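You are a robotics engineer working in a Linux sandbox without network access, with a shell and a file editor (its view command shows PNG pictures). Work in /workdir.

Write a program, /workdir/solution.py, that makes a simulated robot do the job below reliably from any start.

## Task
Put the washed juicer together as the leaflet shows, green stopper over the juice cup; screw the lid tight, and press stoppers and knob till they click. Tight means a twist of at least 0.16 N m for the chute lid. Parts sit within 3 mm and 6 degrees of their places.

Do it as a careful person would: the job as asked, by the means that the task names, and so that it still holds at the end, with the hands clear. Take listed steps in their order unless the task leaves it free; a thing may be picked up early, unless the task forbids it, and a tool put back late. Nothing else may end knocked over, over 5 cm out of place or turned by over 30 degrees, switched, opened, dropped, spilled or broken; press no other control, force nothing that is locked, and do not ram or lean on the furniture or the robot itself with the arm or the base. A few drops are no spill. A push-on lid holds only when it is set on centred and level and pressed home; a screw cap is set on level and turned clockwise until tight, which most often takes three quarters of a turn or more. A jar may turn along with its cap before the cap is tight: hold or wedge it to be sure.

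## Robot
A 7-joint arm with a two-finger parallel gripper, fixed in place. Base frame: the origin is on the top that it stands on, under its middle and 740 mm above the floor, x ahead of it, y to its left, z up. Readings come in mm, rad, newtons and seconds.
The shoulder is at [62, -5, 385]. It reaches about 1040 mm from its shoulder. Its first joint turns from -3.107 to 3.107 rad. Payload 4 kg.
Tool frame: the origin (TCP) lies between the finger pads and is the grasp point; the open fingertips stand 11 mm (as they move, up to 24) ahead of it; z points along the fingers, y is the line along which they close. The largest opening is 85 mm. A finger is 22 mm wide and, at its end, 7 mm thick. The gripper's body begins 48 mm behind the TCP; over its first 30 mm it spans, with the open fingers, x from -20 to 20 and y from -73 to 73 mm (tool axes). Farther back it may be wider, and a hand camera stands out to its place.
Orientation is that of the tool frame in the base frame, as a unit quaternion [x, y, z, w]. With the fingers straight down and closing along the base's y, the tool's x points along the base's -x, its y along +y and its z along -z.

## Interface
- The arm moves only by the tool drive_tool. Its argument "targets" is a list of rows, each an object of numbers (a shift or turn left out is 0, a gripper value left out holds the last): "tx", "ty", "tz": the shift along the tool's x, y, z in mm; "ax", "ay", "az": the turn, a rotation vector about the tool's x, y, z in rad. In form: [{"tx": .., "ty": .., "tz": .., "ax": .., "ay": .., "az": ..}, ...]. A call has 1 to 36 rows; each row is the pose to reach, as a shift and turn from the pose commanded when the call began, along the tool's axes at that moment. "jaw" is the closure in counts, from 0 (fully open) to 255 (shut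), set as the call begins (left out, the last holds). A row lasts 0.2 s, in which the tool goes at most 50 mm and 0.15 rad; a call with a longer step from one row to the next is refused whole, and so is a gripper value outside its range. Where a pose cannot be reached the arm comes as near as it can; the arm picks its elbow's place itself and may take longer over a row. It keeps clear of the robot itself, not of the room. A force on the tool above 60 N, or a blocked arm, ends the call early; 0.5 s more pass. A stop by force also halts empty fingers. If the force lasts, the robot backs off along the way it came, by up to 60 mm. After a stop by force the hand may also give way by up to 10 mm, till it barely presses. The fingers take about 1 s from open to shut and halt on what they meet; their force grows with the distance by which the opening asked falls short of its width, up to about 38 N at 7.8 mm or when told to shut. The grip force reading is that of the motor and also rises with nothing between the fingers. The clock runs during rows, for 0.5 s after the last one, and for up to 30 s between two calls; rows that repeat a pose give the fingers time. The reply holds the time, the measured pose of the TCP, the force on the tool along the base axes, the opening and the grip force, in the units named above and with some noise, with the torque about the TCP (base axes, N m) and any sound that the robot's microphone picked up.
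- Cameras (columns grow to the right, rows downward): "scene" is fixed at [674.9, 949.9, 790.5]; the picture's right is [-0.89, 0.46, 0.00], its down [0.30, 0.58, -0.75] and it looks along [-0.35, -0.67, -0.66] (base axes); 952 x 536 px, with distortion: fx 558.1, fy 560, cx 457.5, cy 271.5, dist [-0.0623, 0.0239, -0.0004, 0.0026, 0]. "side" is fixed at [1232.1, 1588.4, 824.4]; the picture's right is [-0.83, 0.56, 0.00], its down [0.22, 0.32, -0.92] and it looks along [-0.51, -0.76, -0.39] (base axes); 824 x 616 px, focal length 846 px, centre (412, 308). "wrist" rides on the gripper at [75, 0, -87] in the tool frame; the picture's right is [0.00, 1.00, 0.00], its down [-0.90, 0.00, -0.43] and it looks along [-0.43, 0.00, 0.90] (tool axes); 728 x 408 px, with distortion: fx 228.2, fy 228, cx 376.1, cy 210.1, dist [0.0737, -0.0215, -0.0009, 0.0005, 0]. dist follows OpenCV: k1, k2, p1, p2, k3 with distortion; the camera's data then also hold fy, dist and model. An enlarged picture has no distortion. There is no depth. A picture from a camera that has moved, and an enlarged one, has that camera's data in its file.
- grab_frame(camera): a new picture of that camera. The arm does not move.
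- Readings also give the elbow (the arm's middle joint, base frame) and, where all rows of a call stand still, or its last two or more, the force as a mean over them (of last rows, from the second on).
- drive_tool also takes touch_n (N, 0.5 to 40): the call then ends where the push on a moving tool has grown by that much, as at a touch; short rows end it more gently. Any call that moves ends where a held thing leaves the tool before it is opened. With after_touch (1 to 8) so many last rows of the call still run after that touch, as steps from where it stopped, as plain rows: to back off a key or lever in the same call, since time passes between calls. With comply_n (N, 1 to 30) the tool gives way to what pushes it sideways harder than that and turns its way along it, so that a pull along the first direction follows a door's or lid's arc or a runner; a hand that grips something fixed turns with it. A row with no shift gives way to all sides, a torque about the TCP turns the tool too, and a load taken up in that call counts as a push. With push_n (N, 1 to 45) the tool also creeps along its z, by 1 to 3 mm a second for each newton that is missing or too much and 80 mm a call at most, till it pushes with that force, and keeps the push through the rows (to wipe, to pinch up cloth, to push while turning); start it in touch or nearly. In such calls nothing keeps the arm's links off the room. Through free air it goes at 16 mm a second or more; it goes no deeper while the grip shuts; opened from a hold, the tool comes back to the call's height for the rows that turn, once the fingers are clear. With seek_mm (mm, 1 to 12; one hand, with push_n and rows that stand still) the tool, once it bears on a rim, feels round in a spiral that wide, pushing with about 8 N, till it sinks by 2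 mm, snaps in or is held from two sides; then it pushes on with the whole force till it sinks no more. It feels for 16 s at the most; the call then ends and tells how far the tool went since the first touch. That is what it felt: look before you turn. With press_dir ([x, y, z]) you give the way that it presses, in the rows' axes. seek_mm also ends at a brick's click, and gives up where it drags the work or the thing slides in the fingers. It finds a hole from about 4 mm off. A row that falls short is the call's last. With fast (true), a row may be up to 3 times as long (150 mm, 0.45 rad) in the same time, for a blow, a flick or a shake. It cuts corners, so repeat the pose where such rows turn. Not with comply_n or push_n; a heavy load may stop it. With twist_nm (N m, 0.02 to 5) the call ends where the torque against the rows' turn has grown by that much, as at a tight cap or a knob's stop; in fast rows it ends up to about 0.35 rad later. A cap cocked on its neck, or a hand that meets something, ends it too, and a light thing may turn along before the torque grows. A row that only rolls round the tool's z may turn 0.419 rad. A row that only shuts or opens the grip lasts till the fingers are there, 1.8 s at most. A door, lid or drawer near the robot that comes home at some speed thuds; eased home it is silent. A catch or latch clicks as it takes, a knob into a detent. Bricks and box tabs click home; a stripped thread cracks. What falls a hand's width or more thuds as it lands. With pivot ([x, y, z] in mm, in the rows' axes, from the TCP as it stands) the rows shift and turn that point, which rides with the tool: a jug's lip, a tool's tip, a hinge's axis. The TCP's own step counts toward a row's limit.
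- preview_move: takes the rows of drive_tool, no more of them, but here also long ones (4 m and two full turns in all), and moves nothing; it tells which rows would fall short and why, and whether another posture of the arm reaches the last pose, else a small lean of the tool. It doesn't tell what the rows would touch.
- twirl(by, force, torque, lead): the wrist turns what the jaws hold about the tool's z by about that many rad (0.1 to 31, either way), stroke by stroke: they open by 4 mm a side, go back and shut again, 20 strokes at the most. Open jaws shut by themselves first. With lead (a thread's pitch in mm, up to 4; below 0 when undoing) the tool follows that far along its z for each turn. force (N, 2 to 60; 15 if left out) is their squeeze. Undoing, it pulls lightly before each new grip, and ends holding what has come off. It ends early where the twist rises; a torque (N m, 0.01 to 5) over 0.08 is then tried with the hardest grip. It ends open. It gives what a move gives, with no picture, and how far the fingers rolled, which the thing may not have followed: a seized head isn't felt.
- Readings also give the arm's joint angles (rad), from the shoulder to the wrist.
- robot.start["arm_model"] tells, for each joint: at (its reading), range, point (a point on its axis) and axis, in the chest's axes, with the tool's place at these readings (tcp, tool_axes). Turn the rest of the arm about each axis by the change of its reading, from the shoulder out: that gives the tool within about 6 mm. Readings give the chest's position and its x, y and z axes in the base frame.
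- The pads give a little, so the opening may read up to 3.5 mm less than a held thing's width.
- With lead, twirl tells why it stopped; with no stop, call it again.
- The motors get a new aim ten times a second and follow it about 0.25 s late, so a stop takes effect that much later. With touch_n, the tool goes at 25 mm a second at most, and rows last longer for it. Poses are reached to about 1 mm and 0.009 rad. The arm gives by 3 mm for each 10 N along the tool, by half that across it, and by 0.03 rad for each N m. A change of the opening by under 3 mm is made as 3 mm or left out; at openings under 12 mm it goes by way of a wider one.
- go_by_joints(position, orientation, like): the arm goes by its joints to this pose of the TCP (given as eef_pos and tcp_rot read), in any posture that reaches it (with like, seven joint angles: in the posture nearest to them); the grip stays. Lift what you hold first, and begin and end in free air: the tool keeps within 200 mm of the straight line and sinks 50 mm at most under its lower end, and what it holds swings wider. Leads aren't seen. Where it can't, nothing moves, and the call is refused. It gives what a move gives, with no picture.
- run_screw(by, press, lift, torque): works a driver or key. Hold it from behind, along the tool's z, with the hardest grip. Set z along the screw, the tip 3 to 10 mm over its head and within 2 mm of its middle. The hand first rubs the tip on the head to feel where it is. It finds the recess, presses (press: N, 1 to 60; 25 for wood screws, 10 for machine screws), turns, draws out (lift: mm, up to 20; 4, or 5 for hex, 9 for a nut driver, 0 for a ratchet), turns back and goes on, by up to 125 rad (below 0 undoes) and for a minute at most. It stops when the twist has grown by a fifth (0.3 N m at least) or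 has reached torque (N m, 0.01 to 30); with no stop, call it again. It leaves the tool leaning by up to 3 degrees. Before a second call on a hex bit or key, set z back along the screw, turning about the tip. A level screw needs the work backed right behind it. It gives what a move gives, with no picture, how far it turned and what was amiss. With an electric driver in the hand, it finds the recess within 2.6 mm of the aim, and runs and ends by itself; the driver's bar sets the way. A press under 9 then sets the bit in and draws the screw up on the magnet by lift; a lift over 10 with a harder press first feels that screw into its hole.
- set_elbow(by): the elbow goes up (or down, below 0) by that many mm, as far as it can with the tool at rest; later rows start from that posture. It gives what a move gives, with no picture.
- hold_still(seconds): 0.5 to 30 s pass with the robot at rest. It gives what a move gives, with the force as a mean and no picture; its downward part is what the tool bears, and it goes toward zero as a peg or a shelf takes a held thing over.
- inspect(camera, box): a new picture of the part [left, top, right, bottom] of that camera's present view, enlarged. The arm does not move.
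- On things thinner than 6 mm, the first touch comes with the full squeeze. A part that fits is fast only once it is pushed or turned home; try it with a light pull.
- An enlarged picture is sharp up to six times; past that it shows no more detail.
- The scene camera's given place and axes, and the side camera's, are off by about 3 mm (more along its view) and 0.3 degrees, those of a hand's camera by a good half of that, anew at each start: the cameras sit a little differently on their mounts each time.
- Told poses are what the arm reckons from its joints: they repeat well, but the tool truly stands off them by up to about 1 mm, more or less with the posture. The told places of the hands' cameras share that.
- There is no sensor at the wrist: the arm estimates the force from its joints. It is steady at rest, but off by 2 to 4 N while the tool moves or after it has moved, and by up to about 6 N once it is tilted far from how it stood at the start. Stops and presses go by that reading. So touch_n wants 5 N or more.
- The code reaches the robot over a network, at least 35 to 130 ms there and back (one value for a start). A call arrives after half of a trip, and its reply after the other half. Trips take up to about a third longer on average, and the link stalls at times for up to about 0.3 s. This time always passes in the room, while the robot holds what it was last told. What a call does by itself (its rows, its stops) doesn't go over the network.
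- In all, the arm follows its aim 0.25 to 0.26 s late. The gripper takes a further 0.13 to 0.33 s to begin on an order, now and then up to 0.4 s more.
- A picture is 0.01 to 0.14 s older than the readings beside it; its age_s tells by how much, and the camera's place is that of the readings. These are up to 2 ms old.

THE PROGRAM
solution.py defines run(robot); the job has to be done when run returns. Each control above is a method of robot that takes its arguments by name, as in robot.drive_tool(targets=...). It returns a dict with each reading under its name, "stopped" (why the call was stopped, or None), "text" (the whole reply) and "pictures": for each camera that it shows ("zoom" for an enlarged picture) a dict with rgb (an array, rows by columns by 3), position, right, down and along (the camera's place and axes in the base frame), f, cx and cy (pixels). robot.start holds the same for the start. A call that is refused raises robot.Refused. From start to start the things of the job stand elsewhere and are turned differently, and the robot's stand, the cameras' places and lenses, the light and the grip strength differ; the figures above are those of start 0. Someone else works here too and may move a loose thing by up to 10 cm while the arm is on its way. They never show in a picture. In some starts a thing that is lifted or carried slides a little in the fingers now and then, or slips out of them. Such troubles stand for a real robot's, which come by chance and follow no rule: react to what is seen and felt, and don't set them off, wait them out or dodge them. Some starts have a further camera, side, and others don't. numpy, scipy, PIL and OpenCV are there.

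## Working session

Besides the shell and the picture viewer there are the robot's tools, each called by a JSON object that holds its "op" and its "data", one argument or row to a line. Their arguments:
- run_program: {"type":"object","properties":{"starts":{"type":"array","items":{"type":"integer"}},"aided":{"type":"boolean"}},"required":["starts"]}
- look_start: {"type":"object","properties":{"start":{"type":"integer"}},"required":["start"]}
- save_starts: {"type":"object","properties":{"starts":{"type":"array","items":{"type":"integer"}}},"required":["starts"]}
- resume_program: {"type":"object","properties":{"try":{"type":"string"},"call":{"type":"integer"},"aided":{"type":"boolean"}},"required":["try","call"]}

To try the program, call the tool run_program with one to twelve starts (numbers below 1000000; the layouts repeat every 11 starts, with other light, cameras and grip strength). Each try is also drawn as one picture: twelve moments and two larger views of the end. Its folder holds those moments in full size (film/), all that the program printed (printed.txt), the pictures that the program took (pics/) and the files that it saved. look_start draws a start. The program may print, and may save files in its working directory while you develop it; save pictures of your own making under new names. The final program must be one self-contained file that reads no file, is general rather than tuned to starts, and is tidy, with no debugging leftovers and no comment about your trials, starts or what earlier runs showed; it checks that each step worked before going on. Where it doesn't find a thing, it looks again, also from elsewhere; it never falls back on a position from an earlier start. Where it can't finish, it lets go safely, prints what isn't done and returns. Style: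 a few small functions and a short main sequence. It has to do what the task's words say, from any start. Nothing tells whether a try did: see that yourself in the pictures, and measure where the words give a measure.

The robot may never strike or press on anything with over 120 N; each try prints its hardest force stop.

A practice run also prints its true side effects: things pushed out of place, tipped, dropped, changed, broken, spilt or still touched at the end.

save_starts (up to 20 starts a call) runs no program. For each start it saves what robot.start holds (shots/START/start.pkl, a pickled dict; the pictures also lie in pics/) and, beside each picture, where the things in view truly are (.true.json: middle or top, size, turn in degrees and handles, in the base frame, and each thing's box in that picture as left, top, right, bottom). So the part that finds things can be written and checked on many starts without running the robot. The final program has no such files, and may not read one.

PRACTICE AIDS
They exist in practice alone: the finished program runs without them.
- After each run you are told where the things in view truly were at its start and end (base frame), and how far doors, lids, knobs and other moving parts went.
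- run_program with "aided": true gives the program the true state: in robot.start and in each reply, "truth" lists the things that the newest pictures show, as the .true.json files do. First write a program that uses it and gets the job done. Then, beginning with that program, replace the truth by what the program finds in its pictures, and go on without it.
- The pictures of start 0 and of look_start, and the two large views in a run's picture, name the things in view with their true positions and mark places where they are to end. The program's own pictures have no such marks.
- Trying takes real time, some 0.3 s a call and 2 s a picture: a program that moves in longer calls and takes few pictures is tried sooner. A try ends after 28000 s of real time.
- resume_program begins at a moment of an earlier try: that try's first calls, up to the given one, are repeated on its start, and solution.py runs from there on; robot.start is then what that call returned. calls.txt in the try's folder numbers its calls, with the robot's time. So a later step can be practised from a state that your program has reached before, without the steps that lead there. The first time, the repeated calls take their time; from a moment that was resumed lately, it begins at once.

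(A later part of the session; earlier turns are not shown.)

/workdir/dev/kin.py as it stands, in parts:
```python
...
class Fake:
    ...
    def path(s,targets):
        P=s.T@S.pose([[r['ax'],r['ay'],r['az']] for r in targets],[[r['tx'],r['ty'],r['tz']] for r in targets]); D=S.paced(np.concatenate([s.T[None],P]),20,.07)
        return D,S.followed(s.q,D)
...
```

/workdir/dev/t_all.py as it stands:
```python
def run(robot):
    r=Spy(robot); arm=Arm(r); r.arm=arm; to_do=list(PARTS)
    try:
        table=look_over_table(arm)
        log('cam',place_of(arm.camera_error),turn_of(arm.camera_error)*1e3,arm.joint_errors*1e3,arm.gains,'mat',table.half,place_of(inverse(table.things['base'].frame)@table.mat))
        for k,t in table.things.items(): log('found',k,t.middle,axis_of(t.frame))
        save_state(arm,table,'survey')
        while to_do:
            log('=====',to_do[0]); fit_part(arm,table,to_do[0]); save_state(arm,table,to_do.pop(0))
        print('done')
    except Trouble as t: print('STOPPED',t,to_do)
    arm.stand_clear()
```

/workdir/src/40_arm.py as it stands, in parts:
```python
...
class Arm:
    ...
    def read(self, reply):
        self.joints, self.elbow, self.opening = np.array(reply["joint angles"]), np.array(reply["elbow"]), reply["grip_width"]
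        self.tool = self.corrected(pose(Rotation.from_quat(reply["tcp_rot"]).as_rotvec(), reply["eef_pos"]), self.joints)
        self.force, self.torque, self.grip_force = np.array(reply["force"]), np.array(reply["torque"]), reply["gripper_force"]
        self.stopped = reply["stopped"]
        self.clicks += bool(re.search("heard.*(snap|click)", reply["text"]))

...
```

```bash
cd /workdir; grep -vE "^#" runs/030_start104/log.txt | cut -c1-150 | head -90
```

```text
===== yellow stopper
study yellow stopper [0.63] [441.48 152.07  22.06] [ 0.17  0.98 -0.01]
plan yellow stopper 8 inf
study strainer [0.76] [545.88 146.6   51.08] [0. 0. 1.]
doubtful [] []
before strainer 0.7 0.7 [0. 0. 0.] [545.88 146.6   51.7 ] [0. 0. 1.]
held strainer correction [ 0.86 -0.23  0.29]
down off [ 0.52  0.26 -0.09]
study yellow stopper [0.67] [441.67 152.07  20.67] [ 0.18  0.98 -0.01]
plan yellow stopper 8 inf
plan yellow stopper 0 10.2
plan via 8 [-0.3  -0.95  0.  ] 22.5
plan yellow stopper 0 10.2
plan via 8 [ 0.73 -0.68  0.  ] 22.4
plan yellow stopper 0 10.2
plan via 8 [0.3  0.95 0.  ] 22.5
doubtful [] []
before yellow stopper 0.59 0.59 [0. 0. 0.] [441.67 152.07  21.16] [ 0.18  0.98 -0.01]
held yellow stopper correction [ 0.2   0.31 -0.03]
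down off [-0.38 -0.25  1.62]
study yellow stopper [0.73] [468.21 439.22  20.8 ] [ 0.72 -0.7  -0.  ]
plan yellow stopper 8 10.2
doubtful [] []
before yellow stopper 0.65 0.65 [0. 0. 0.] [468.21 439.22  21.  ] [ 0.72 -0.7  -0.  ]
held yellow stopper correction [-0.15  0.71  0.01]
drum turned -0.0
aim drum [-0.31  0.28 -0.32]
kept load_01
slid? 0.2 3.12
down off [ 0.33 -0.59  1.52]
study yellow stopper [0.69] [352.88  66.07 164.12] [-0.01 -0.    1.  ]
drum turned 0.1
measured yellow stopper [0.67 0.67 0.67 0.66] [-0.54 -0.02  0.43] [-0.23 -0.11 -0.  ] tilt 0.3
aim yellow stopper [ 0.05  0.23 -0.01]
pressed yellow stopper 1 [-0.4 -0.7 43.6] [-0.33  0.72 -3.05]
STATE yellow stopper call 101 cpu 114
===== green stopper
study green stopper [0.74] [ 549.03 -161.03   20.9 ] [-0.66 -0.75 -0.01]
plan green stopper 8 12.2
doubtful [] []
before green stopper 0.62 0.62 [0. 0. 0.] [ 549.03 -161.03   21.11] [-0.66 -0.75 -0.01]
held green stopper correction [0.61 0.1  0.01]
drum turned -0.0
aim drum [ 0.4  -0.26  0.04]
kept load_02
slid? 0.0 4.69
down off [-0.17 -0.13  1.95]
study green stopper [0.71] [352.9  228.49 164.  ] [ 0.01 -0.    1.  ]
drum turned -0.3
measured green stopper [0.68 0.68 0.68 0.69] [-0.14 -0.02  0.27] [ 0.12 -0.01  0.  ] tilt 0.1
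aim green stopper [-0.06 -0.02  0.02]
pressed green stopper 0 [ 1.4  3.1 51.5] [ 0.24  0.94 -3.65]
TROUBLE green stopper: it has not clicked
study green stopper [0.73] [351.83 226.68 163.7 ] [0. 0. 1.]
drum turned 0.8
measured green stopper [0.7  0.69 0.5  0.69] [-1.69  0.09  0.55] [-0.1  -0.07  0.  ] tilt 0.1
aim green stopper [-0.1   0.11  0.01]
pressed green stopper 1 [-1.2  3.5 37.2] [ 0.08  0.51 -2.58]
STATE green stopper call 170 cpu 143
```

```bash
cd /workdir && dev/build.sh dev/t_all.py && cp -r src tmp/src_031
python3 - <<'E'
import sys; sys.path.insert(0,'dev')
from data import *
import inspect
print(open('/workdir/src/70_look.py').read().split('def calibrate')[1].split('def locate')[0])
E
```

```text
(arm, table, views):
    """Finds the errors of the arm and of its camera from the finger pads, and from the motor base with the hand turned several ways."""
    base, pad_views = table.things["base"], []
    along, across, _ = base.frame[:3, :3].T
    for side, wide in ((along / 2, across), (0, along), (-along / 2, across), (-across / 2, along)):
        travel(arm, table, viewpoint(arm, table, base.middle, 330, Z + side, wide))
        views = views + [arm.picture(base.corners)]
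        pad_views.append(arm.picture(carry(arm.tool, 1.2 * np.vstack(PADS.ends))))
    table.things["base"] = fit_errors(arm, settle(base, views, []), views, pad_views)
```

{"op": "run_program", "data": {
  "starts": [110,111,112,113,114,115,116,117,118,119,120],
  "aided": false
}}

```text
start 110: the program ran to its end; ended at 1162 s after 599 calls; force stops 0; side effects: none; picture: runs/031_start110/film.png
truly, at the start (base frame, mm): clear juice cup middle [421.0, 72.0, 55.0], turned -2.0 degrees; black pulp cup middle [520.0, -215.0, 55.0], turned 103.0 degrees; green froth sieve middle [525.0, 506.0, 27.0], turned 40.0 degrees; juicer drum middle [198.0, -204.0, 40.0], turned -97.0 degrees; orange shaft seal middle [491.0, 4.0, 22.0], turned -166.0 degrees; grey wiper frame middle [412.0, -236.0, 45.0], turned 8.0 degrees; mesh strainer middle [452.0, -70.0, 52.0], turned 101.0 degrees; brown auger middle [523.0, 290.0, 48.0], turned -133.0 degrees; red hopper middle [218.0, 476.0, 32.0], turned -143.0 degrees; black pusher middle [391.0, 594.0, 19.0], turned -161.0 degrees; mesh brush middle [442.0, 492.0, 61.0], turned 90.0 degrees; green juice stopper middle [378.0, -128.0, 21.0], turned 99.0 degrees; yellow pulp stopper middle [425.0, 136.0, 21.0], turned -162.0 degrees; chute lid middle [237.0, 327.0, 68.0], turned 90.0 degrees; speed knob middle [552.0, -45.0, 13.0], turned 96.0 degrees; juicer motor base middle [302.0, 97.0, 88.0], turned 90.0 degrees
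truly, at the end (base frame, mm): clear juice cup middle [303.0, 197.0, 63.0], turned 126.0 degrees; black pulp cup middle [302.0, -3.0, 63.0], turned 82.0 degrees; green froth sieve middle [304.0, 197.0, 100.0], turned -146.0 degrees; juicer drum middle [303.0, 97.0, 155.0], turned 91.0 degrees; orange shaft seal middle [303.0, 97.0, 137.0], turned 74.0 degrees; grey wiper frame middle [303.0, 98.0, 164.0], turned 31.0 degrees; mesh strainer middle [302.0, 98.0, 171.0], turned 48.0 degrees; brown auger middle [302.0, 97.0, 183.0], turned -43.0 degrees; red hopper middle [303.0, 98.0, 275.0], turned 172.0 degrees; black pusher middle [303.0, 98.0, 271.0], turned -54.0 degrees; mesh brush middle [248.0, -25.0, 69.0], turned 90.0 degrees; green juice stopper middle [301.0, 178.0, 163.0], turned 80.0 degrees; yellow pulp stopper middle [304.0, 16.0, 163.0], turned -101.0 degrees; chute lid middle [303.0, 97.0, 226.0], turned -179.0 degrees; speed knob middle [247.0, 219.0, 32.0], turned -15.0 degrees; juicer motor base middle [302.0, 97.0, 88.0], turned 90.0 degrees
seal: the fingers closed to 18.0 mm
seal: it is not where I last saw it
done

start 111: the program ran to its end; ended at 1802 s after 806 calls; force stops 0; side effects: none; picture: runs/031_start111/film.png
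truly, at the start (base frame, mm): clear juice cup middle [553.0, -313.0, 55.0], turned -45.0 degrees; black pulp cup middle [-226.0, -491.0, 29.0], turned -81.0 degrees; green froth sieve middle [758.0, -403.0, 23.0], turned -84.0 degrees; juicer drum middle [69.0, -238.0, 40.0], turned -83.0 degrees; orange shaft seal middle [339.0, -363.0, 22.0], turned 92.0 degrees; grey wiper frame middle [-96.0, -335.0, 45.0], turned 164.0 degrees; mesh strainer middle [4.0, -472.0, 52.0], turned -89.0 degrees; brown auger middle [448.0, -429.0, 48.0], turned 30.0 degrees; red hopper middle [710.0, -157.0, 32.0], turned -86.0 degrees; black pusher middle [538.0, -435.0, 59.0], turned -176.0 degrees; mesh brush middle [692.0, -392.0, 61.0], turned 0.0 degrees; green juice stopper middle [284.0, -452.0, 21.0], turned 152.0 degrees; yellow pulp stopper middle [165.0, -450.0, 21.0], turned 19.0 degrees; chute lid middle [536.0, -135.0, 68.0], turned -113.0 degrees; speed knob middle [89.0, -386.0, 22.0], turned -46.0 degrees
truly, at the end (base frame, mm): clear juice cup middle [411.0, -248.0, 63.0], turned -131.0 degrees; black pulp cup middle [210.0, -240.0, 67.0], turned -145.0 degrees; green froth sieve middle [411.0, -249.0, 100.0], turned 142.0 degrees; juicer drum middle [311.0, -248.0, 155.0], turned 0.0 degrees; orange shaft seal middle [339.0, -363.0, 22.0], turned 92.0 degrees; grey wiper frame middle [-96.0, -335.0, 45.0], turned 164.0 degrees; mesh strainer middle [4.0, -472.0, 52.0], turned -89.0 degrees; brown auger middle [448.0, -429.0, 48.0], turned 30.0 degrees; red hopper middle [710.0, -157.0, 32.0], turned -86.0 degrees; black pusher middle [538.0, -435.0, 59.0], turned -176.0 degrees; mesh brush middle [188.0, -193.0, 69.0], turned 93.0 degrees; green juice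 stopper middle [372.0, -251.0, 163.0], turned -5.0 degrees; yellow pulp stopper middle [230.0, -247.0, 163.0], turned -155.0 degrees; chute lid middle [536.0, -135.0, 68.0], turned -113.0 degrees; speed knob middle [432.0, -193.0, 32.0], turned 29.0 degrees
pulp cup: it slipped out of the fingers
green stopper: it slipped out of the fingers
green stopper: the fingers closed to 10.4 mm
green stopper: it is not where I last saw it
green stopper: the fingers met something
green stopper: it has not clicked
green stopper: I can't get the fingers round it
green stopper: I can't get the fingers round it
green stopper: it is not where I last saw it
green stopper: it is not where I last saw it
green stopper: it is not where I last saw it
STOPPED the green stopper does not go into its place ['green stopper', 'seal', 'wiper', 'strainer', 'auger', 'lid', 'hopper', 'pusher']

start 112: the program ran to its end; ended at 998 s after 554 calls; force stops 0; side effects: none; picture: runs/031_start112/film.png
truly, at the start (base frame, mm): clear juice cup middle [518.0, 507.0, 55.0], turned -142.0 degrees; black pulp cup middle [430.0, -280.0, 55.0], turned -74.0 degrees; green froth sieve middle [366.0, 617.0, 21.0], turned -113.0 degrees; juicer drum middle [198.0, -188.0, 40.0], turned 100.0 degrees; orange shaft seal middle [482.0, 231.0, 22.0], turned -128.0 degrees; grey wiper frame middle [365.0, -142.0, 45.0], turned -178.0 degrees; mesh strainer middle [519.0, -82.0, 52.0], turned 36.0 degrees; brown auger middle [463.0, 351.0, 48.0], turned 5.0 degrees; red hopper middle [189.0, 514.0, 32.0], turned 84.0 degrees; black pusher middle [401.0, 499.0, 59.0], turned 92.0 degrees; mesh brush middle [442.0, 542.0, 61.0], turned 90.0 degrees; green juice stopper middle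 [335.0, -227.0, 21.0], turned 37.0 degrees; yellow pulp stopper middle [452.0, 184.0, 21.0], turned -177.0 degrees; chute lid middle [237.0, 377.0, 68.0], turned 90.0 degrees; speed knob middle [513.0, 43.0, 22.0], turned -56.0 degrees; juicer motor base middle [302.0, 147.0, 88.0], turned 90.0 degrees
truly, at the end (base frame, mm): clear juice cup middle [301.0, 247.0, 63.0], turned -83.0 degrees; black pulp cup middle [302.0, 47.0, 63.0], turned -89.0 degrees; green froth sieve middle [301.0, 246.0, 100.0], turned 99.0 degrees; juicer drum middle [302.0, 147.0, 155.0], turned 91.0 degrees; orange shaft seal middle [302.0, 146.0, 137.0], turned -84.0 degrees; grey wiper frame middle [302.0, 146.0, 164.0], turned -88.0 degrees; mesh strainer middle [302.0, 147.0, 171.0], turned -75.0 degrees; brown auger middle [302.0, 147.0, 183.0], turned 3.0 degrees; red hopper middle [301.0, 147.0, 275.0], turned -168.0 degrees; black pusher middle [301.0, 147.0, 271.0], turned -176.0 degrees; mesh brush middle [248.0, 25.0, 69.0], turned 105.0 degrees; green juice stopper middle [300.0, 228.0, 163.0], turned 121.0 degrees; yellow pulp stopper middle [304.0, 66.0, 163.0], turned -72.0 degrees; chute lid middle [302.0, 147.0, 226.0], turned 25.0 degrees; speed knob middle [247.0, 269.0, 32.0], turned 47.0 degrees; juicer motor base middle [302.0, 147.0, 88.0], turned 90.0 degrees
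done

start 113: the program ran to its end; ended at 1154 s after 629 calls; force stops 0; side effects: none; picture: runs/031_start113/film.png
truly, at the start (base frame, mm): clear juice cup middle [481.0, 438.0, 55.0], turned 176.0 degrees; black pulp cup middle [528.0, -193.0, 55.0], turned -46.0 degrees; green froth sieve middle [512.0, 715.0, 21.0], turned -102.0 degrees; juicer drum middle [292.0, -53.0, 40.0], turned 90.0 degrees; orange shaft seal middle [480.0, 250.0, 22.0], turned -15.0 degrees; grey wiper frame middle [427.0, -53.0, 45.0], turned 90.0 degrees; mesh strainer middle [542.0, -32.0, 52.0], turned -2.0 degrees; brown auger middle [504.0, 565.0, 48.0], turned -76.0 degrees; red hopper middle [287.0, 622.0, 32.0], turned 90.0 degrees; black pusher middle [396.0, 633.0, 59.0], turned 4.0 degrees; mesh brush middle [492.0, 642.0, 61.0], turned 90.0 degrees; green juice stopper middle [590.0, 54.0, 13.0], turned 4.0 degrees; yellow pulp stopper middle [482.0, 371.0, 21.0], turned -165.0 degrees; chute lid middle [257.0, 497.0, 68.0], turned 7.0 degrees; speed knob middle [448.0, 43.0, 22.0], turned 173.0 degrees; juicer motor base middle [352.0, 247.0, 88.0], turned 90.0 degrees
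truly, at the end (base frame, mm): clear juice cup middle [353.0, 346.0, 63.0], turned -60.0 degrees; black pulp cup middle [353.0, 147.0, 63.0], turned -47.0 degrees; green froth sieve middle [353.0, 347.0, 100.0], turned 108.0 degrees; juicer drum middle [353.0, 248.0, 155.0], turned 90.0 degrees; orange shaft seal middle [353.0, 247.0, 137.0], turned 75.0 degrees; grey wiper frame middle [354.0, 249.0, 164.0], turned 135.0 degrees; mesh strainer middle [353.0, 248.0, 171.0], turned -74.0 degrees; brown auger middle [352.0, 247.0, 183.0], turned 14.0 degrees; red hopper middle [354.0, 248.0, 275.0], turned 104.0 degrees; black pusher middle [354.0, 248.0, 271.0], turned -15.0 degrees; mesh brush middle [298.0, 125.0, 69.0], turned 165.0 degrees; green juice stopper middle [354.0, 329.0, 163.0], turned 94.0 degrees; yellow pulp stopper middle [353.0, 167.0, 163.0], turned 9.0 degrees; chute lid middle [353.0, 248.0, 226.0], turned -137.0 degrees; speed knob middle [297.0, 369.0, 32.0], turned -98.0 degrees; juicer motor base middle [352.0, 247.0, 88.0], turned 90.0 degrees
yellow stopper: the fingers met something
green stopper: it has not clicked
auger: the fingers closed to 10.4 mm
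done

start 114: the program ran to its end; ended at 1279 s after 673 calls; force stops 0; side effects: none; picture: runs/031_start114/film.png
truly, at the start (base frame, mm): clear juice cup middle [575.0, 73.0, 55.0], turned 66.0 degrees; black pulp cup middle [219.0, -510.0, 55.0], turned -56.0 degrees; green froth sieve middle [727.0, 224.0, 25.0], turned 56.0 degrees; juicer drum middle [57.0, -272.0, 40.0], turned -133.0 degrees; orange shaft seal middle [656.0, -118.0, 11.0], turned 45.0 degrees; grey wiper frame middle [100.0, -417.0, 45.0], turned -130.0 degrees; mesh strainer middle [225.0, -358.0, 52.0], turned 62.0 degrees; brown auger middle [598.0, -47.0, 48.0], turned 148.0 degrees; red hopper middle [602.0, 240.0, 32.0], turned 132.0 degrees; black pusher middle [655.0, 8.0, 59.0], turned -154.0 degrees; mesh brush middle [731.0, 106.0, 61.0], turned 45.0 degrees; green juice stopper middle [312.0, -377.0, 21.0], turned 175.0 degrees; yellow pulp stopper middle [354.0, -253.0, 21.0], turned -110.0 degrees; chute lid middle [477.0, 158.0, 68.0], turned 133.0 degrees; speed knob middle [503.0, -225.0, 22.0], turned 11.0 degrees; juicer motor base middle [353.0, -74.0, 88.0], turned 45.0 degrees
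truly, at the end (base frame, mm): clear juice cup middle [424.0, -4.0, 63.0], turned 50.0 degrees; black pulp cup middle [282.0, -145.0, 63.0], turned 53.0 degrees; green froth sieve middle [423.0, -4.0, 100.0], turned -133.0 degrees; juicer drum middle [353.0, -74.0, 155.0], turned 45.0 degrees; orange shaft seal middle [354.0, -74.0, 137.0], turned 142.0 degrees; grey wiper frame middle [354.0, -74.0, 164.0], turned -154.0 degrees; mesh strainer middle [353.0, -73.0, 171.0], turned 110.0 degrees; brown auger middle [353.0, -73.0, 183.0], turned 28.0 degrees; red hopper middle [353.0, -73.0, 275.0], turned 110.0 degrees; black pusher middle [353.0, -74.0, 271.0], turned 169.0 degrees; mesh brush middle [228.0, -122.0, 69.0], turned -147.0 degrees; green juice stopper middle [411.0, -16.0, 163.0], turned 49.0 degrees; yellow pulp stopper middle [296.0, -131.0, 163.0], turned -146.0 degrees; chute lid middle [353.0, -74.0, 226.0], turned 95.0 degrees; speed knob middle [400.0, 51.0, 32.0], turned 99.0 degrees; juicer motor base middle [353.0, -74.0, 88.0], turned 45.0 degrees
brush: it slid in the fingers
pulp cup: it slid in the fingers
pulp cup: it slid in the fingers
hopper: it does not go in
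done

start 115: the program ran to its end; ended at 958 s after 530 calls; force stops 0; side effects: none; picture: runs/031_start115/film.png
truly, at the start (base frame, mm): clear juice cup middle [556.0, 463.0, 55.0], turned 54.0 degrees; black pulp cup middle [396.0, -100.0, 55.0], turned -104.0 degrees; green froth sieve middle [434.0, 519.0, 27.0], turned -165.0 degrees; juicer drum middle [276.0, -167.0, 40.0], turned 99.0 degrees; orange shaft seal middle [462.0, 313.0, 22.0], turned 159.0 degrees; grey wiper frame middle [422.0, -241.0, 45.0], turned -87.0 degrees; mesh strainer middle [546.0, 146.0, 52.0], turned -170.0 degrees; brown auger middle [575.0, 338.0, 48.0], turned 43.0 degrees; red hopper middle [287.0, 522.0, 32.0], turned 90.0 degrees; black pusher middle [469.0, 645.0, 19.0], turned 24.0 degrees; mesh brush middle [492.0, 542.0, 61.0], turned 90.0 degrees; green juice stopper middle [549.0, -162.0, 21.0], turned 139.0 degrees; yellow pulp stopper middle [483.0, 218.0, 21.0], turned -142.0 degrees; chute lid middle [287.0, 377.0, 68.0], turned 90.0 degrees; speed knob middle [475.0, -147.0, 22.0], turned -135.0 degrees; juicer motor base middle [352.0, 147.0, 88.0], turned 90.0 degrees
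truly, at the end (base frame, mm): clear juice cup middle [352.0, 247.0, 63.0], turned -155.0 degrees; black pulp cup middle [353.0, 47.0, 63.0], turned 91.0 degrees; green froth sieve middle [352.0, 248.0, 100.0], turned 89.0 degrees; juicer drum middle [352.0, 146.0, 155.0], turned 90.0 degrees; orange shaft seal middle [352.0, 147.0, 137.0], turned 146.0 degrees; grey wiper frame middle [352.0, 146.0, 164.0], turned 105.0 degrees; mesh strainer middle [353.0, 146.0, 171.0], turned 86.0 degrees; brown auger middle [351.0, 147.0, 183.0], turned -22.0 degrees; red hopper middle [352.0, 145.0, 275.0], turned 59.0 degrees; black pusher middle [352.0, 146.0, 271.0], turned 138.0 degrees; mesh brush middle [298.0, 25.0, 69.0], turned -90.0 degrees; green juice stopper middle [352.0, 227.0, 163.0], turned 119.0 degrees; yellow pulp stopper middle [352.0, 65.0, 163.0], turned -100.0 degrees; chute lid middle [352.0, 146.0, 226.0], turned 44.0 degrees; speed knob middle [297.0, 269.0, 32.0], turned -60.0 degrees; juicer motor base middle [352.0, 147.0, 88.0], turned 90.0 degrees
done

start 116: the program ran to its end; ended at 1120 s after 596 calls; force stops 0; side effects: none; picture: runs/031_start116/film.png
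truly, at the start (base frame, mm): clear juice cup middle [895.0, 73.0, 55.0], turned 11.0 degrees; black pulp cup middle [104.0, -499.0, 29.0], turned 121.0 degrees; green froth sieve middle [818.0, 189.0, 22.0], turned -124.0 degrees; juicer drum middle [112.0, -249.0, 40.0], turned -111.0 degrees; orange shaft seal middle [670.0, -107.0, 22.0], turned -100.0 degrees; grey wiper frame middle [303.0, -272.0, 45.0], turned -46.0 degrees; mesh strainer middle [211.0, -374.0, 52.0], turned 52.0 degrees; brown auger middle [517.0, -176.0, 48.0], turned 156.0 degrees; red hopper middle [632.0, 277.0, 32.0], turned 95.0 degrees; black pusher middle [711.0, -47.0, 59.0], turned 55.0 degrees; mesh brush middle [802.0, 106.0, 61.0], turned 45.0 degrees; green juice stopper middle [581.0, -82.0, 21.0], turned 159.0 degrees; yellow pulp stopper middle [640.0, -128.0, 21.0], turned 103.0 degrees; chute lid middle [540.0, 134.0, 68.0], turned 45.0 degrees; speed knob middle [630.0, 47.0, 22.0], turned 142.0 degrees
truly, at the end (base frame, mm): clear juice cup middle [495.0, -4.0, 63.0], turned -94.0 degrees; black pulp cup middle [352.0, -145.0, 63.0], turned -69.0 degrees; green froth sieve middle [493.0, -3.0, 100.0], turned -8.0 degrees; juicer drum middle [423.0, -75.0, 155.0], turned 46.0 degrees; orange shaft seal middle [423.0, -74.0, 137.0], turned 29.0 degrees; grey wiper frame middle [424.0, -74.0, 164.0], turned 0.0 degrees; mesh strainer middle [424.0, -74.0, 171.0], turned 109.0 degrees; brown auger middle [423.0, -74.0, 183.0], turned -98.0 degrees; red hopper middle [423.0, -75.0, 275.0], turned 83.0 degrees; black pusher middle [422.0, -75.0, 271.0], turned 40.0 degrees; mesh brush middle [298.0, -122.0, 69.0], turned 140.0 degrees; green juice stopper middle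 [479.0, -16.0, 163.0], turned 113.0 degrees; yellow pulp stopper middle [367.0, -133.0, 163.0], turned -111.0 degrees; chute lid middle [423.0, -75.0, 226.0], turned -148.0 degrees; speed knob middle [471.0, 51.0, 32.0], turned 47.0 degrees; juicer motor base middle [424.0, -74.0, 88.0], turned 45.0 degrees
done

start 117: the program ran to its end; ended at 1085 s after 576 calls; force stops 0; side effects: none; picture: runs/031_start117/film.png
truly, at the start (base frame, mm): clear juice cup middle [651.0, 78.0, 55.0], turned 113.0 degrees; black pulp cup middle [294.0, -513.0, 55.0], turned 112.0 degrees; green froth sieve middle [742.0, 154.0, 27.0], turned 177.0 degrees; juicer drum middle [180.0, -202.0, 40.0], turned 44.0 degrees; orange shaft seal middle [657.0, -190.0, 11.0], turned 46.0 degrees; grey wiper frame middle [302.0, -265.0, 45.0], turned -50.0 degrees; mesh strainer middle [327.0, -405.0, 52.0], turned -47.0 degrees; brown auger middle [688.0, -46.0, 48.0], turned -127.0 degrees; red hopper middle [626.0, 261.0, 32.0], turned 83.0 degrees; black pusher middle [776.0, 11.0, 59.0], turned 179.0 degrees; mesh brush middle [802.0, 106.0, 61.0], turned 45.0 degrees; green juice stopper middle [183.0, -423.0, 21.0], turned 131.0 degrees; yellow pulp stopper middle [467.0, -200.0, 21.0], turned 132.0 degrees; chute lid middle [540.0, 134.0, 68.0], turned 45.0 degrees; speed knob middle [539.0, -302.0, 15.0], turned 87.0 degrees; juicer motor base middle [424.0, -74.0, 88.0], turned 45.0 degrees
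truly, at the end (base frame, mm): clear juice cup middle [494.0, -4.0, 63.0], turned -112.0 degrees; black pulp cup middle [353.0, -145.0, 63.0], turned 97.0 degrees; green froth sieve middle [494.0, -4.0, 100.0], turned 97.0 degrees; juicer drum middle [424.0, -74.0, 155.0], turned 44.0 degrees; orange shaft seal middle [424.0, -74.0, 137.0], turned 160.0 degrees; grey wiper frame middle [424.0, -74.0, 164.0], turned 29.0 degrees; mesh strainer middle [425.0, -74.0, 171.0], turned -85.0 degrees; brown auger middle [424.0, -74.0, 183.0], turned -173.0 degrees; red hopper middle [424.0, -75.0, 275.0], turned 62.0 degrees; black pusher middle [424.0, -75.0, 271.0], turned 63.0 degrees; mesh brush middle [298.0, -122.0, 69.0], turned 135.0 degrees; green juice stopper middle [482.0, -18.0, 163.0], turned 85.0 degrees; yellow pulp stopper middle [366.0, -131.0, 163.0], turned -95.0 degrees; chute lid middle [424.0, -74.0, 226.0], turned 15.0 degrees; speed knob middle [471.0, 51.0, 32.0], turned 47.0 degrees; juicer motor base middle [424.0, -74.0, 88.0], turned 45.0 degrees
done

start 118: the program ran to its end; ended at 1126 s after 584 calls; force stops 0; side effects: none; picture: runs/031_start118/film.png
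truly, at the start (base frame, mm): clear juice cup middle [615.0, 216.0, 55.0], turned -8.0 degrees; black pulp cup middle [577.0, -326.0, 29.0], turned 3.0 degrees; green froth sieve middle [588.0, 426.0, 27.0], turned -88.0 degrees; juicer drum middle [381.0, -204.0, 40.0], turned -168.0 degrees; orange shaft seal middle [570.0, 353.0, 22.0], turned -153.0 degrees; grey wiper frame middle [513.0, -51.0, 45.0], turned -175.0 degrees; mesh strainer middle [640.0, -84.0, 52.0], turned 53.0 degrees; brown auger middle [674.0, 328.0, 48.0], turned -82.0 degrees; red hopper middle [387.0, 572.0, 32.0], turned 90.0 degrees; black pusher middle [511.0, 451.0, 59.0], turned -29.0 degrees; mesh brush middle [592.0, 592.0, 61.0], turned 90.0 degrees; green juice stopper middle [679.0, 83.0, 21.0], turned 91.0 degrees; yellow pulp stopper middle [550.0, 510.0, 21.0], turned -121.0 degrees; chute lid middle [387.0, 427.0, 68.0], turned 90.0 degrees; speed knob middle [696.0, 24.0, 10.0], turned -10.0 degrees; juicer motor base middle [452.0, 197.0, 88.0], turned 90.0 degrees
truly, at the end (base frame, mm): clear juice cup middle [452.0, 296.0, 63.0], turned 157.0 degrees; black pulp cup middle [452.0, 98.0, 63.0], turned -172.0 degrees; green froth sieve middle [452.0, 297.0, 100.0], turned -103.0 degrees; juicer drum middle [451.0, 197.0, 155.0], turned 90.0 degrees; orange shaft seal middle [452.0, 196.0, 137.0], turned 177.0 degrees; grey wiper frame middle [451.0, 196.0, 164.0], turned 55.0 degrees; mesh strainer middle [451.0, 196.0, 171.0], turned -87.0 degrees; brown auger middle [452.0, 197.0, 183.0], turned 38.0 degrees; red hopper middle [451.0, 196.0, 275.0], turned -60.0 degrees; black pusher middle [451.0, 196.0, 271.0], turned -164.0 degrees; mesh brush middle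 [397.0, 75.0, 69.0], turned -165.0 degrees; green juice stopper middle [451.0, 278.0, 163.0], turned 114.0 degrees; yellow pulp stopper middle [451.0, 116.0, 163.0], turned -116.0 degrees; chute lid middle [451.0, 197.0, 226.0], turned 59.0 degrees; speed knob middle [397.0, 319.0, 32.0], turned -25.0 degrees; juicer motor base middle [452.0, 197.0, 88.0], turned 90.0 degrees
done

start 119: the program ran to its end; ended at 1045 s after 570 calls; force stops 0; side effects: none; picture: runs/031_start119/film.png
truly, at the start (base frame, mm): clear juice cup middle [569.0, 305.0, 55.0], turned 179.0 degrees; black pulp cup middle [408.0, -236.0, 55.0], turned -51.0 degrees; green froth sieve middle [400.0, 598.0, 27.0], turned 146.0 degrees; juicer drum middle [268.0, -138.0, 40.0], turned -90.0 degrees; orange shaft seal middle [561.0, 116.0, 22.0], turned 82.0 degrees; grey wiper frame middle [552.0, 18.0, 45.0], turned 134.0 degrees; mesh strainer middle [569.0, -275.0, 47.0], turned 26.0 degrees; brown auger middle [575.0, 635.0, 48.0], turned 159.0 degrees; red hopper middle [254.0, 580.0, 32.0], turned 58.0 degrees; black pusher middle [548.0, 476.0, 59.0], turned -35.0 degrees; mesh brush middle [492.0, 592.0, 61.0], turned 90.0 degrees; green juice stopper middle [533.0, -184.0, 21.0], turned -161.0 degrees; yellow pulp stopper middle [569.0, 365.0, 21.0], turned -110.0 degrees; chute lid middle [287.0, 427.0, 68.0], turned 90.0 degrees; speed knob middle [393.0, 491.0, 22.0], turned 134.0 degrees; juicer motor base middle [352.0, 197.0, 88.0], turned 90.0 degrees
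truly, at the end (base frame, mm): clear juice cup middle [352.0, 296.0, 63.0], turned -70.0 degrees; black pulp cup middle [353.0, 97.0, 63.0], turned 159.0 degrees; green froth sieve middle [352.0, 296.0, 100.0], turned 36.0 degrees; juicer drum middle [352.0, 196.0, 155.0], turned 89.0 degrees; orange shaft seal middle [352.0, 196.0, 137.0], turned 63.0 degrees; grey wiper frame middle [352.0, 196.0, 164.0], turned -179.0 degrees; mesh strainer middle [352.0, 196.0, 171.0], turned -36.0 degrees; brown auger middle [352.0, 197.0, 183.0], turned -126.0 degrees; red hopper middle [352.0, 197.0, 275.0], turned -179.0 degrees; black pusher middle [352.0, 196.0, 271.0], turned -79.0 degrees; mesh brush middle [297.0, 74.0, 69.0], turned -78.0 degrees; green juice stopper middle [353.0, 277.0, 163.0], turned 116.0 degrees; yellow pulp stopper middle [352.0, 115.0, 163.0], turned -48.0 degrees; chute lid middle [352.0, 196.0, 226.0], turned 59.0 degrees; speed knob middle [297.0, 319.0, 32.0], turned -62.0 degrees; juicer motor base middle [352.0, 197.0, 88.0], turned 90.0 degrees
juice cup: the juice cup had moved
done

start 120: the program ran to its end; ended at 1198 s after 593 calls; force stops 0; side effects: none; picture: runs/031_start120/film.png
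truly, at the start (base frame, mm): clear juice cup middle [583.0, -154.0, 55.0], turned -44.0 degrees; black pulp cup middle [443.0, -292.0, 55.0], turned 124.0 degrees; green froth sieve middle [696.0, 177.0, 27.0], turned 96.0 degrees; juicer drum middle [98.0, -244.0, 40.0], turned 45.0 degrees; orange shaft seal middle [396.0, -382.0, 11.0], turned -135.0 degrees; grey wiper frame middle [125.0, -408.0, 45.0], turned -123.0 degrees; mesh strainer middle [256.0, -471.0, 52.0], turned 40.0 degrees; brown auger middle [601.0, -7.0, 48.0], turned -156.0 degrees; red hopper middle [566.0, 279.0, 32.0], turned 178.0 degrees; black pusher middle [862.0, 119.0, 19.0], turned -48.0 degrees; mesh brush middle [731.0, 106.0, 61.0], turned 45.0 degrees; green juice stopper middle [300.0, -343.0, 21.0], turned 57.0 degrees; yellow pulp stopper middle [697.0, -4.0, 21.0], turned 167.0 degrees; chute lid middle [503.0, 83.0, 68.0], turned 134.0 degrees; speed knob middle [491.0, -245.0, 22.0], turned -88.0 degrees; juicer motor base middle [353.0, -74.0, 88.0], turned 45.0 degrees
truly, at the end (base frame, mm): clear juice cup middle [424.0, -4.0, 63.0], turned 121.0 degrees; black pulp cup middle [282.0, -146.0, 63.0], turned 66.0 degrees; green froth sieve middle [423.0, -4.0, 100.0], turned -160.0 degrees; juicer drum middle [353.0, -76.0, 155.0], turned 45.0 degrees; orange shaft seal middle [353.0, -75.0, 137.0], turned -78.0 degrees; grey wiper frame middle [354.0, -76.0, 164.0], turned -149.0 degrees; mesh strainer middle [353.0, -76.0, 171.0], turned 60.0 degrees; brown auger middle [353.0, -75.0, 183.0], turned -178.0 degrees; red hopper middle [353.0, -76.0, 275.0], turned 149.0 degrees; black pusher middle [353.0, -76.0, 271.0], turned -48.0 degrees; mesh brush middle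 [227.0, -121.0, 69.0], turned 75.0 degrees; green juice stopper middle [410.0, -18.0, 163.0], turned 47.0 degrees; yellow pulp stopper middle [296.0, -133.0, 163.0], turned -112.0 degrees; chute lid middle [353.0, -76.0, 226.0], turned -124.0 degrees; speed knob middle [400.0, 51.0, 32.0], turned 1.0 degrees; juicer motor base middle [353.0, -74.0, 88.0], turned 45.0 degrees
seal: the fingers met something
done
```

```bash
cd /workdir; grep -vE "^#" runs/031_start111/log.txt | cut -c1-150 | sed -n '/===== pulp cup/,$p' | grep -v "^doubtful \[\] \|^kept" | head -150
```

```text
===== pulp cup
study pulp cup [0.83] [-225.07 -492.19   28.98] [-0.99 -0.15  0.02]
plan pulp cup 10 inf
plan pulp cup 2 10.2
plan via 10 [-1.   -0.07  0.02] 14.8
route -4.5
before pulp cup 0.73 0.73 [0. 0. 0.] [-225.07 -492.19   29.03] [-0.99 -0.15  0.02]
held pulp cup correction [ 0.2  -0.09 -0.13]
down off [ 0.59 -1.17  0.49]
study pulp cup [0.82] [  87.63 -436.02   41.16] [-1.   -0.09  0.02]
plan pulp cup 10 10.3
before pulp cup 0.67 0.67 [0. 0. 0.] [  87.63 -436.02   40.88] [-1.   -0.09  0.02]
held pulp cup correction [-0.14 -0.3   0.19]
TROUBLE pulp cup: it slipped out of the fingers
study pulp cup [0.81] [ 151.94 -378.74   41.1 ] [0.67 0.74 0.02]
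plan pulp cup 10 7.2
before pulp cup 0.7 0.7 [0. 0. 0.] [ 151.94 -378.74   40.86] [0.67 0.74 0.02]
held pulp cup correction [-0.01 -0.63 -0.11]
aim base [ 0.54  0.91 -0.09]
slid? 0.0 3.18
down off [-0.15 -0.41  3.84]
down off [-0.15 -0.5   3.74]
down off [-0.35 -0.5   3.64]
down off [ 1.75 -0.    3.94]
down off [-1.45 -1.    2.74]
study pulp cup [0.65] [ 195.42 -253.51   63.52] [ 0.01 -0.04  1.  ]
measured pulp cup [0.41 0.42 0.49 0.47] [-1.62  1.4   2.67] [2.43 0.44 0.  ] tilt 2.5
STATE pulp cup call 239 cpu 236
===== sieve
study sieve [0.72] [ 759.24 -402.74   22.83] [ 0.48 -0.    0.88]
plan sieve 10 inf
plan sieve 0 7.8
plan via 10 [0. 0. 1.] 14.7
before sieve 0.74 0.74 [0. 0. 0.] [ 759.24 -402.74   23.24] [ 0.48 -0.    0.88]
held sieve correction [ 0.18 -0.11  0.24]
down off [ 0.07 -0.63  0.09]
study sieve [0.74] [  93.1  -433.71   27.1 ] [ 0. -0.  1.]
plan sieve 10 7.8
before sieve 0.71 0.71 [0. 0. 0.] [  93.1  -433.71   27.04] [ 0. -0.  1.]
held sieve correction [ 0.02 -0.13  0.11]
aim juice cup [0.4  0.37 0.06]
slid? 1.1 0.59
down off [ 0.12  0.14 -2.68]
study sieve [0.74] [ 398.7  -252.64   99.5 ] [-0.  0.  1.]
measured sieve [0.7 0.7 0.7 0.7] [ 0.16 -0.15  0.17] [0.41 0.36 0.  ] tilt 0.5
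STATE sieve call 288 cpu 264
===== drum
study drum [0.72] [  69.61 -238.48   38.97] [0. 0. 1.]
plan drum 10 2.9
before drum 0.74 0.74 [0. 0. 0.] [  69.61 -238.48   39.61] [0. 0. 1.]
held drum correction [-0.7  -0.58  0.32]
aim base [ 0.28  0.29 -0.03]
slid? -0.3 1.01
down off [-0.35 -0.06  3.3 ]
study drum [0.63] [ 297.42 -253.66  154.21] [0. 0. 1.]
measured drum [0.56 0.56 0.56 0.56] [-0.11 -1.13 -1.02] [-0.07  0.1   0.01] tilt 0.1
STATE drum call 313 cpu 277
===== yellow stopper
study yellow stopper [0.66] [ 167.27 -449.4    20.76] [-0.44  0.9  -0.  ]
plan yellow stopper 8 10.2
before yellow stopper 0.51 0.51 [0. 0. 0.] [ 167.27 -449.4    21.04] [-0.44  0.9  -0.  ]
held yellow stopper correction [-0.03 -0.41  0.04]
drum turned -0.7
aim drum [ 0.29  0.72 -0.2 ]
slid? 0.0 4.33
down off [-0.13  0.11  1.82]
study yellow stopper [0.65] [ 216.75 -253.72  163.35] [0.   0.01 1.  ]
drum turned 0.6
measured yellow stopper [0.64 0.63 0.45 0.63] [ 0.26 -0.02 -0.37] [-0.17 -0.    0.  ] tilt 0.2
aim yellow stopper [0.07 0.2  0.02]
pressed yellow stopper 1 [ 0.2  0.2 42.1] [ 0.26 -0.34 -2.67]
STATE yellow stopper call 357 cpu 298
===== green stopper
study green stopper [0.74] [ 283.15 -451.15   20.75] [-0.3  -0.95 -0.02]
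plan green stopper 8 14.5
before green stopper 0.62 0.62 [0. 0. 0.] [ 283.15 -451.15   21.21] [-0.3  -0.95 -0.02]
held green stopper correction [ 0.6  -0.27 -0.06]
TROUBLE green stopper: it slipped out of the fingers
study green stopper [0.75] [ 275.75 -476.45   25.45] [ 0.01  0.   -1.  ]
plan green stopper 8 inf
plan green stopper 0 17.4
plan via 8 [-0.99 -0.11  0.  ] 32.0
plan green stopper 0 13.1
plan via 8 [-0.52 -0.85  0.  ] 27.6
plan green stopper 0 15.4
plan via 8 [-0.11  0.99  0.  ] 29.7
plan green stopper 0 13.0
plan via 8 [ 0.11 -0.99  0.  ] 29.8
before green stopper 0.68 0.68 [0. 0. 0.] [ 275.75 -476.45   25.54] [ 0.01  0.   -1.  ]
TROUBLE green stopper: the fingers closed to 10.4 mm
route -3.0
study green stopper [0.03] [ 303.07 -475.3     9.7 ] [-0.96  0.2  -0.2 ]
TROUBLE green stopper: it is not where I last saw it
study green stopper [0.72] [ 329.18 -456.89   25.22] [ 0.01  0.   -1.  ]
plan green stopper 8 inf
plan green stopper 0 17.4
plan via 8 [-0.99 -0.11  0.  ] 34.4
plan green stopper 0 13.1
plan via 8 [-0.52 -0.85  0.  ] 30.0
plan green stopper 0 15.4
plan via 8 [-0.11  0.99  0.  ] 32.1
plan green stopper 0 13.0
plan via 8 [ 0.11 -0.99  0.  ] 29.7
plan green stopper 0 inf
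plan via 8 [ 0.85 -0.52  0.  ] 79.9
before green stopper 0.58 0.68 [ 1. -1.  0.] [ 329.18 -456.89   25.57] [ 0.01  0.   -1.  ]
TROUBLE green stopper: the fingers met something
study green stopper [0.7] [ 329.75 -456.88   25.06] [-0.   -0.01 -1.  ]
plan green stopper 8 inf
plan green stopper 0 17.4
plan via 8 [-0.99 -0.11  0.  ] 34.1
plan green stopper 0 13.1
plan via 8 [-0.52 -0.85  0.  ] 29.7
plan green stopper 0 15.4
plan via 8 [-0.11  0.99  0.  ] 31.8
plan green stopper 0 13.0
plan via 8 [ 0.11 -0.99  0.  ] 30.2
plan green stopper 0 inf
plan via 8 [ 0.85 -0.52  0.  ] 79.7
before green stopper 0.64 0.64 [0. 0. 0.] [ 329.75 -456.88   25.57] [-0.   -0.01 -1.  ]
held green stopper correction [-0.07 -0.11 -0.11]
down off [ 0.49 -0.25  1.67]
study green stopper [0.75] [ 574.34 -309.15   20.89] [-0.52 -0.86 -0.01]
plan green stopper 8 13.9
before green stopper 0.65 0.65 [0. 0. 0.] [ 574.34 -309.15   21.13] [-0.52 -0.86 -0.01]
held green stopper correction [-0.05  0.21 -0.03]
drum turned -0.7
aim drum [ 0.63 -1.54 -0.21]
down off [ 0.23 -0.45  3.26]
study green stopper [0.73] [ 380.01 -256.21  162.65] [-0.    0.01  1.  ]
drum turned -1.1
measured green stopper [0.7  0.7  0.69 0.71] [ 1.48  0.03 -1.01] [-0.11  0.13 -0.  ] tilt 0.2
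aim green stopper [-0.06  0.49 -0.07]
pressed green stopper 0 [ 1.   0.3 53.2] [ 0.13  0.06 -4.61]
TROUBLE green stopper: it has not clicked
study green stopper [0.37] [ 219.02 -194.64   34.09] [ 0.13 -0.24  0.96]
plan green stopper 8 inf
TROUBLE green stopper: I can't get the fingers round it
study green stopper [0.46] [ 231.67 -195.45   24.13] [-0.86  0.06  0.5 ]
plan green stopper 8 inf
TROUBLE green stopper: I can't get the fingers round it
study green stopper [0.02] [ 217.12 -206.88   21.38] [-0.97  0.26 -0.01]
TROUBLE green stopper: it is not where I last saw it
study green stopper [0.15] [ 187.21 -182.88   22.32] [ 0.78  0.26 -0.57]
TROUBLE green stopper: it is not where I last saw it
study green stopper [0.17] [ 418.31 -216.64   26.86] [-0.57  0.55 -0.61]
TROUBLE green stopper: it is not where I last saw it
```

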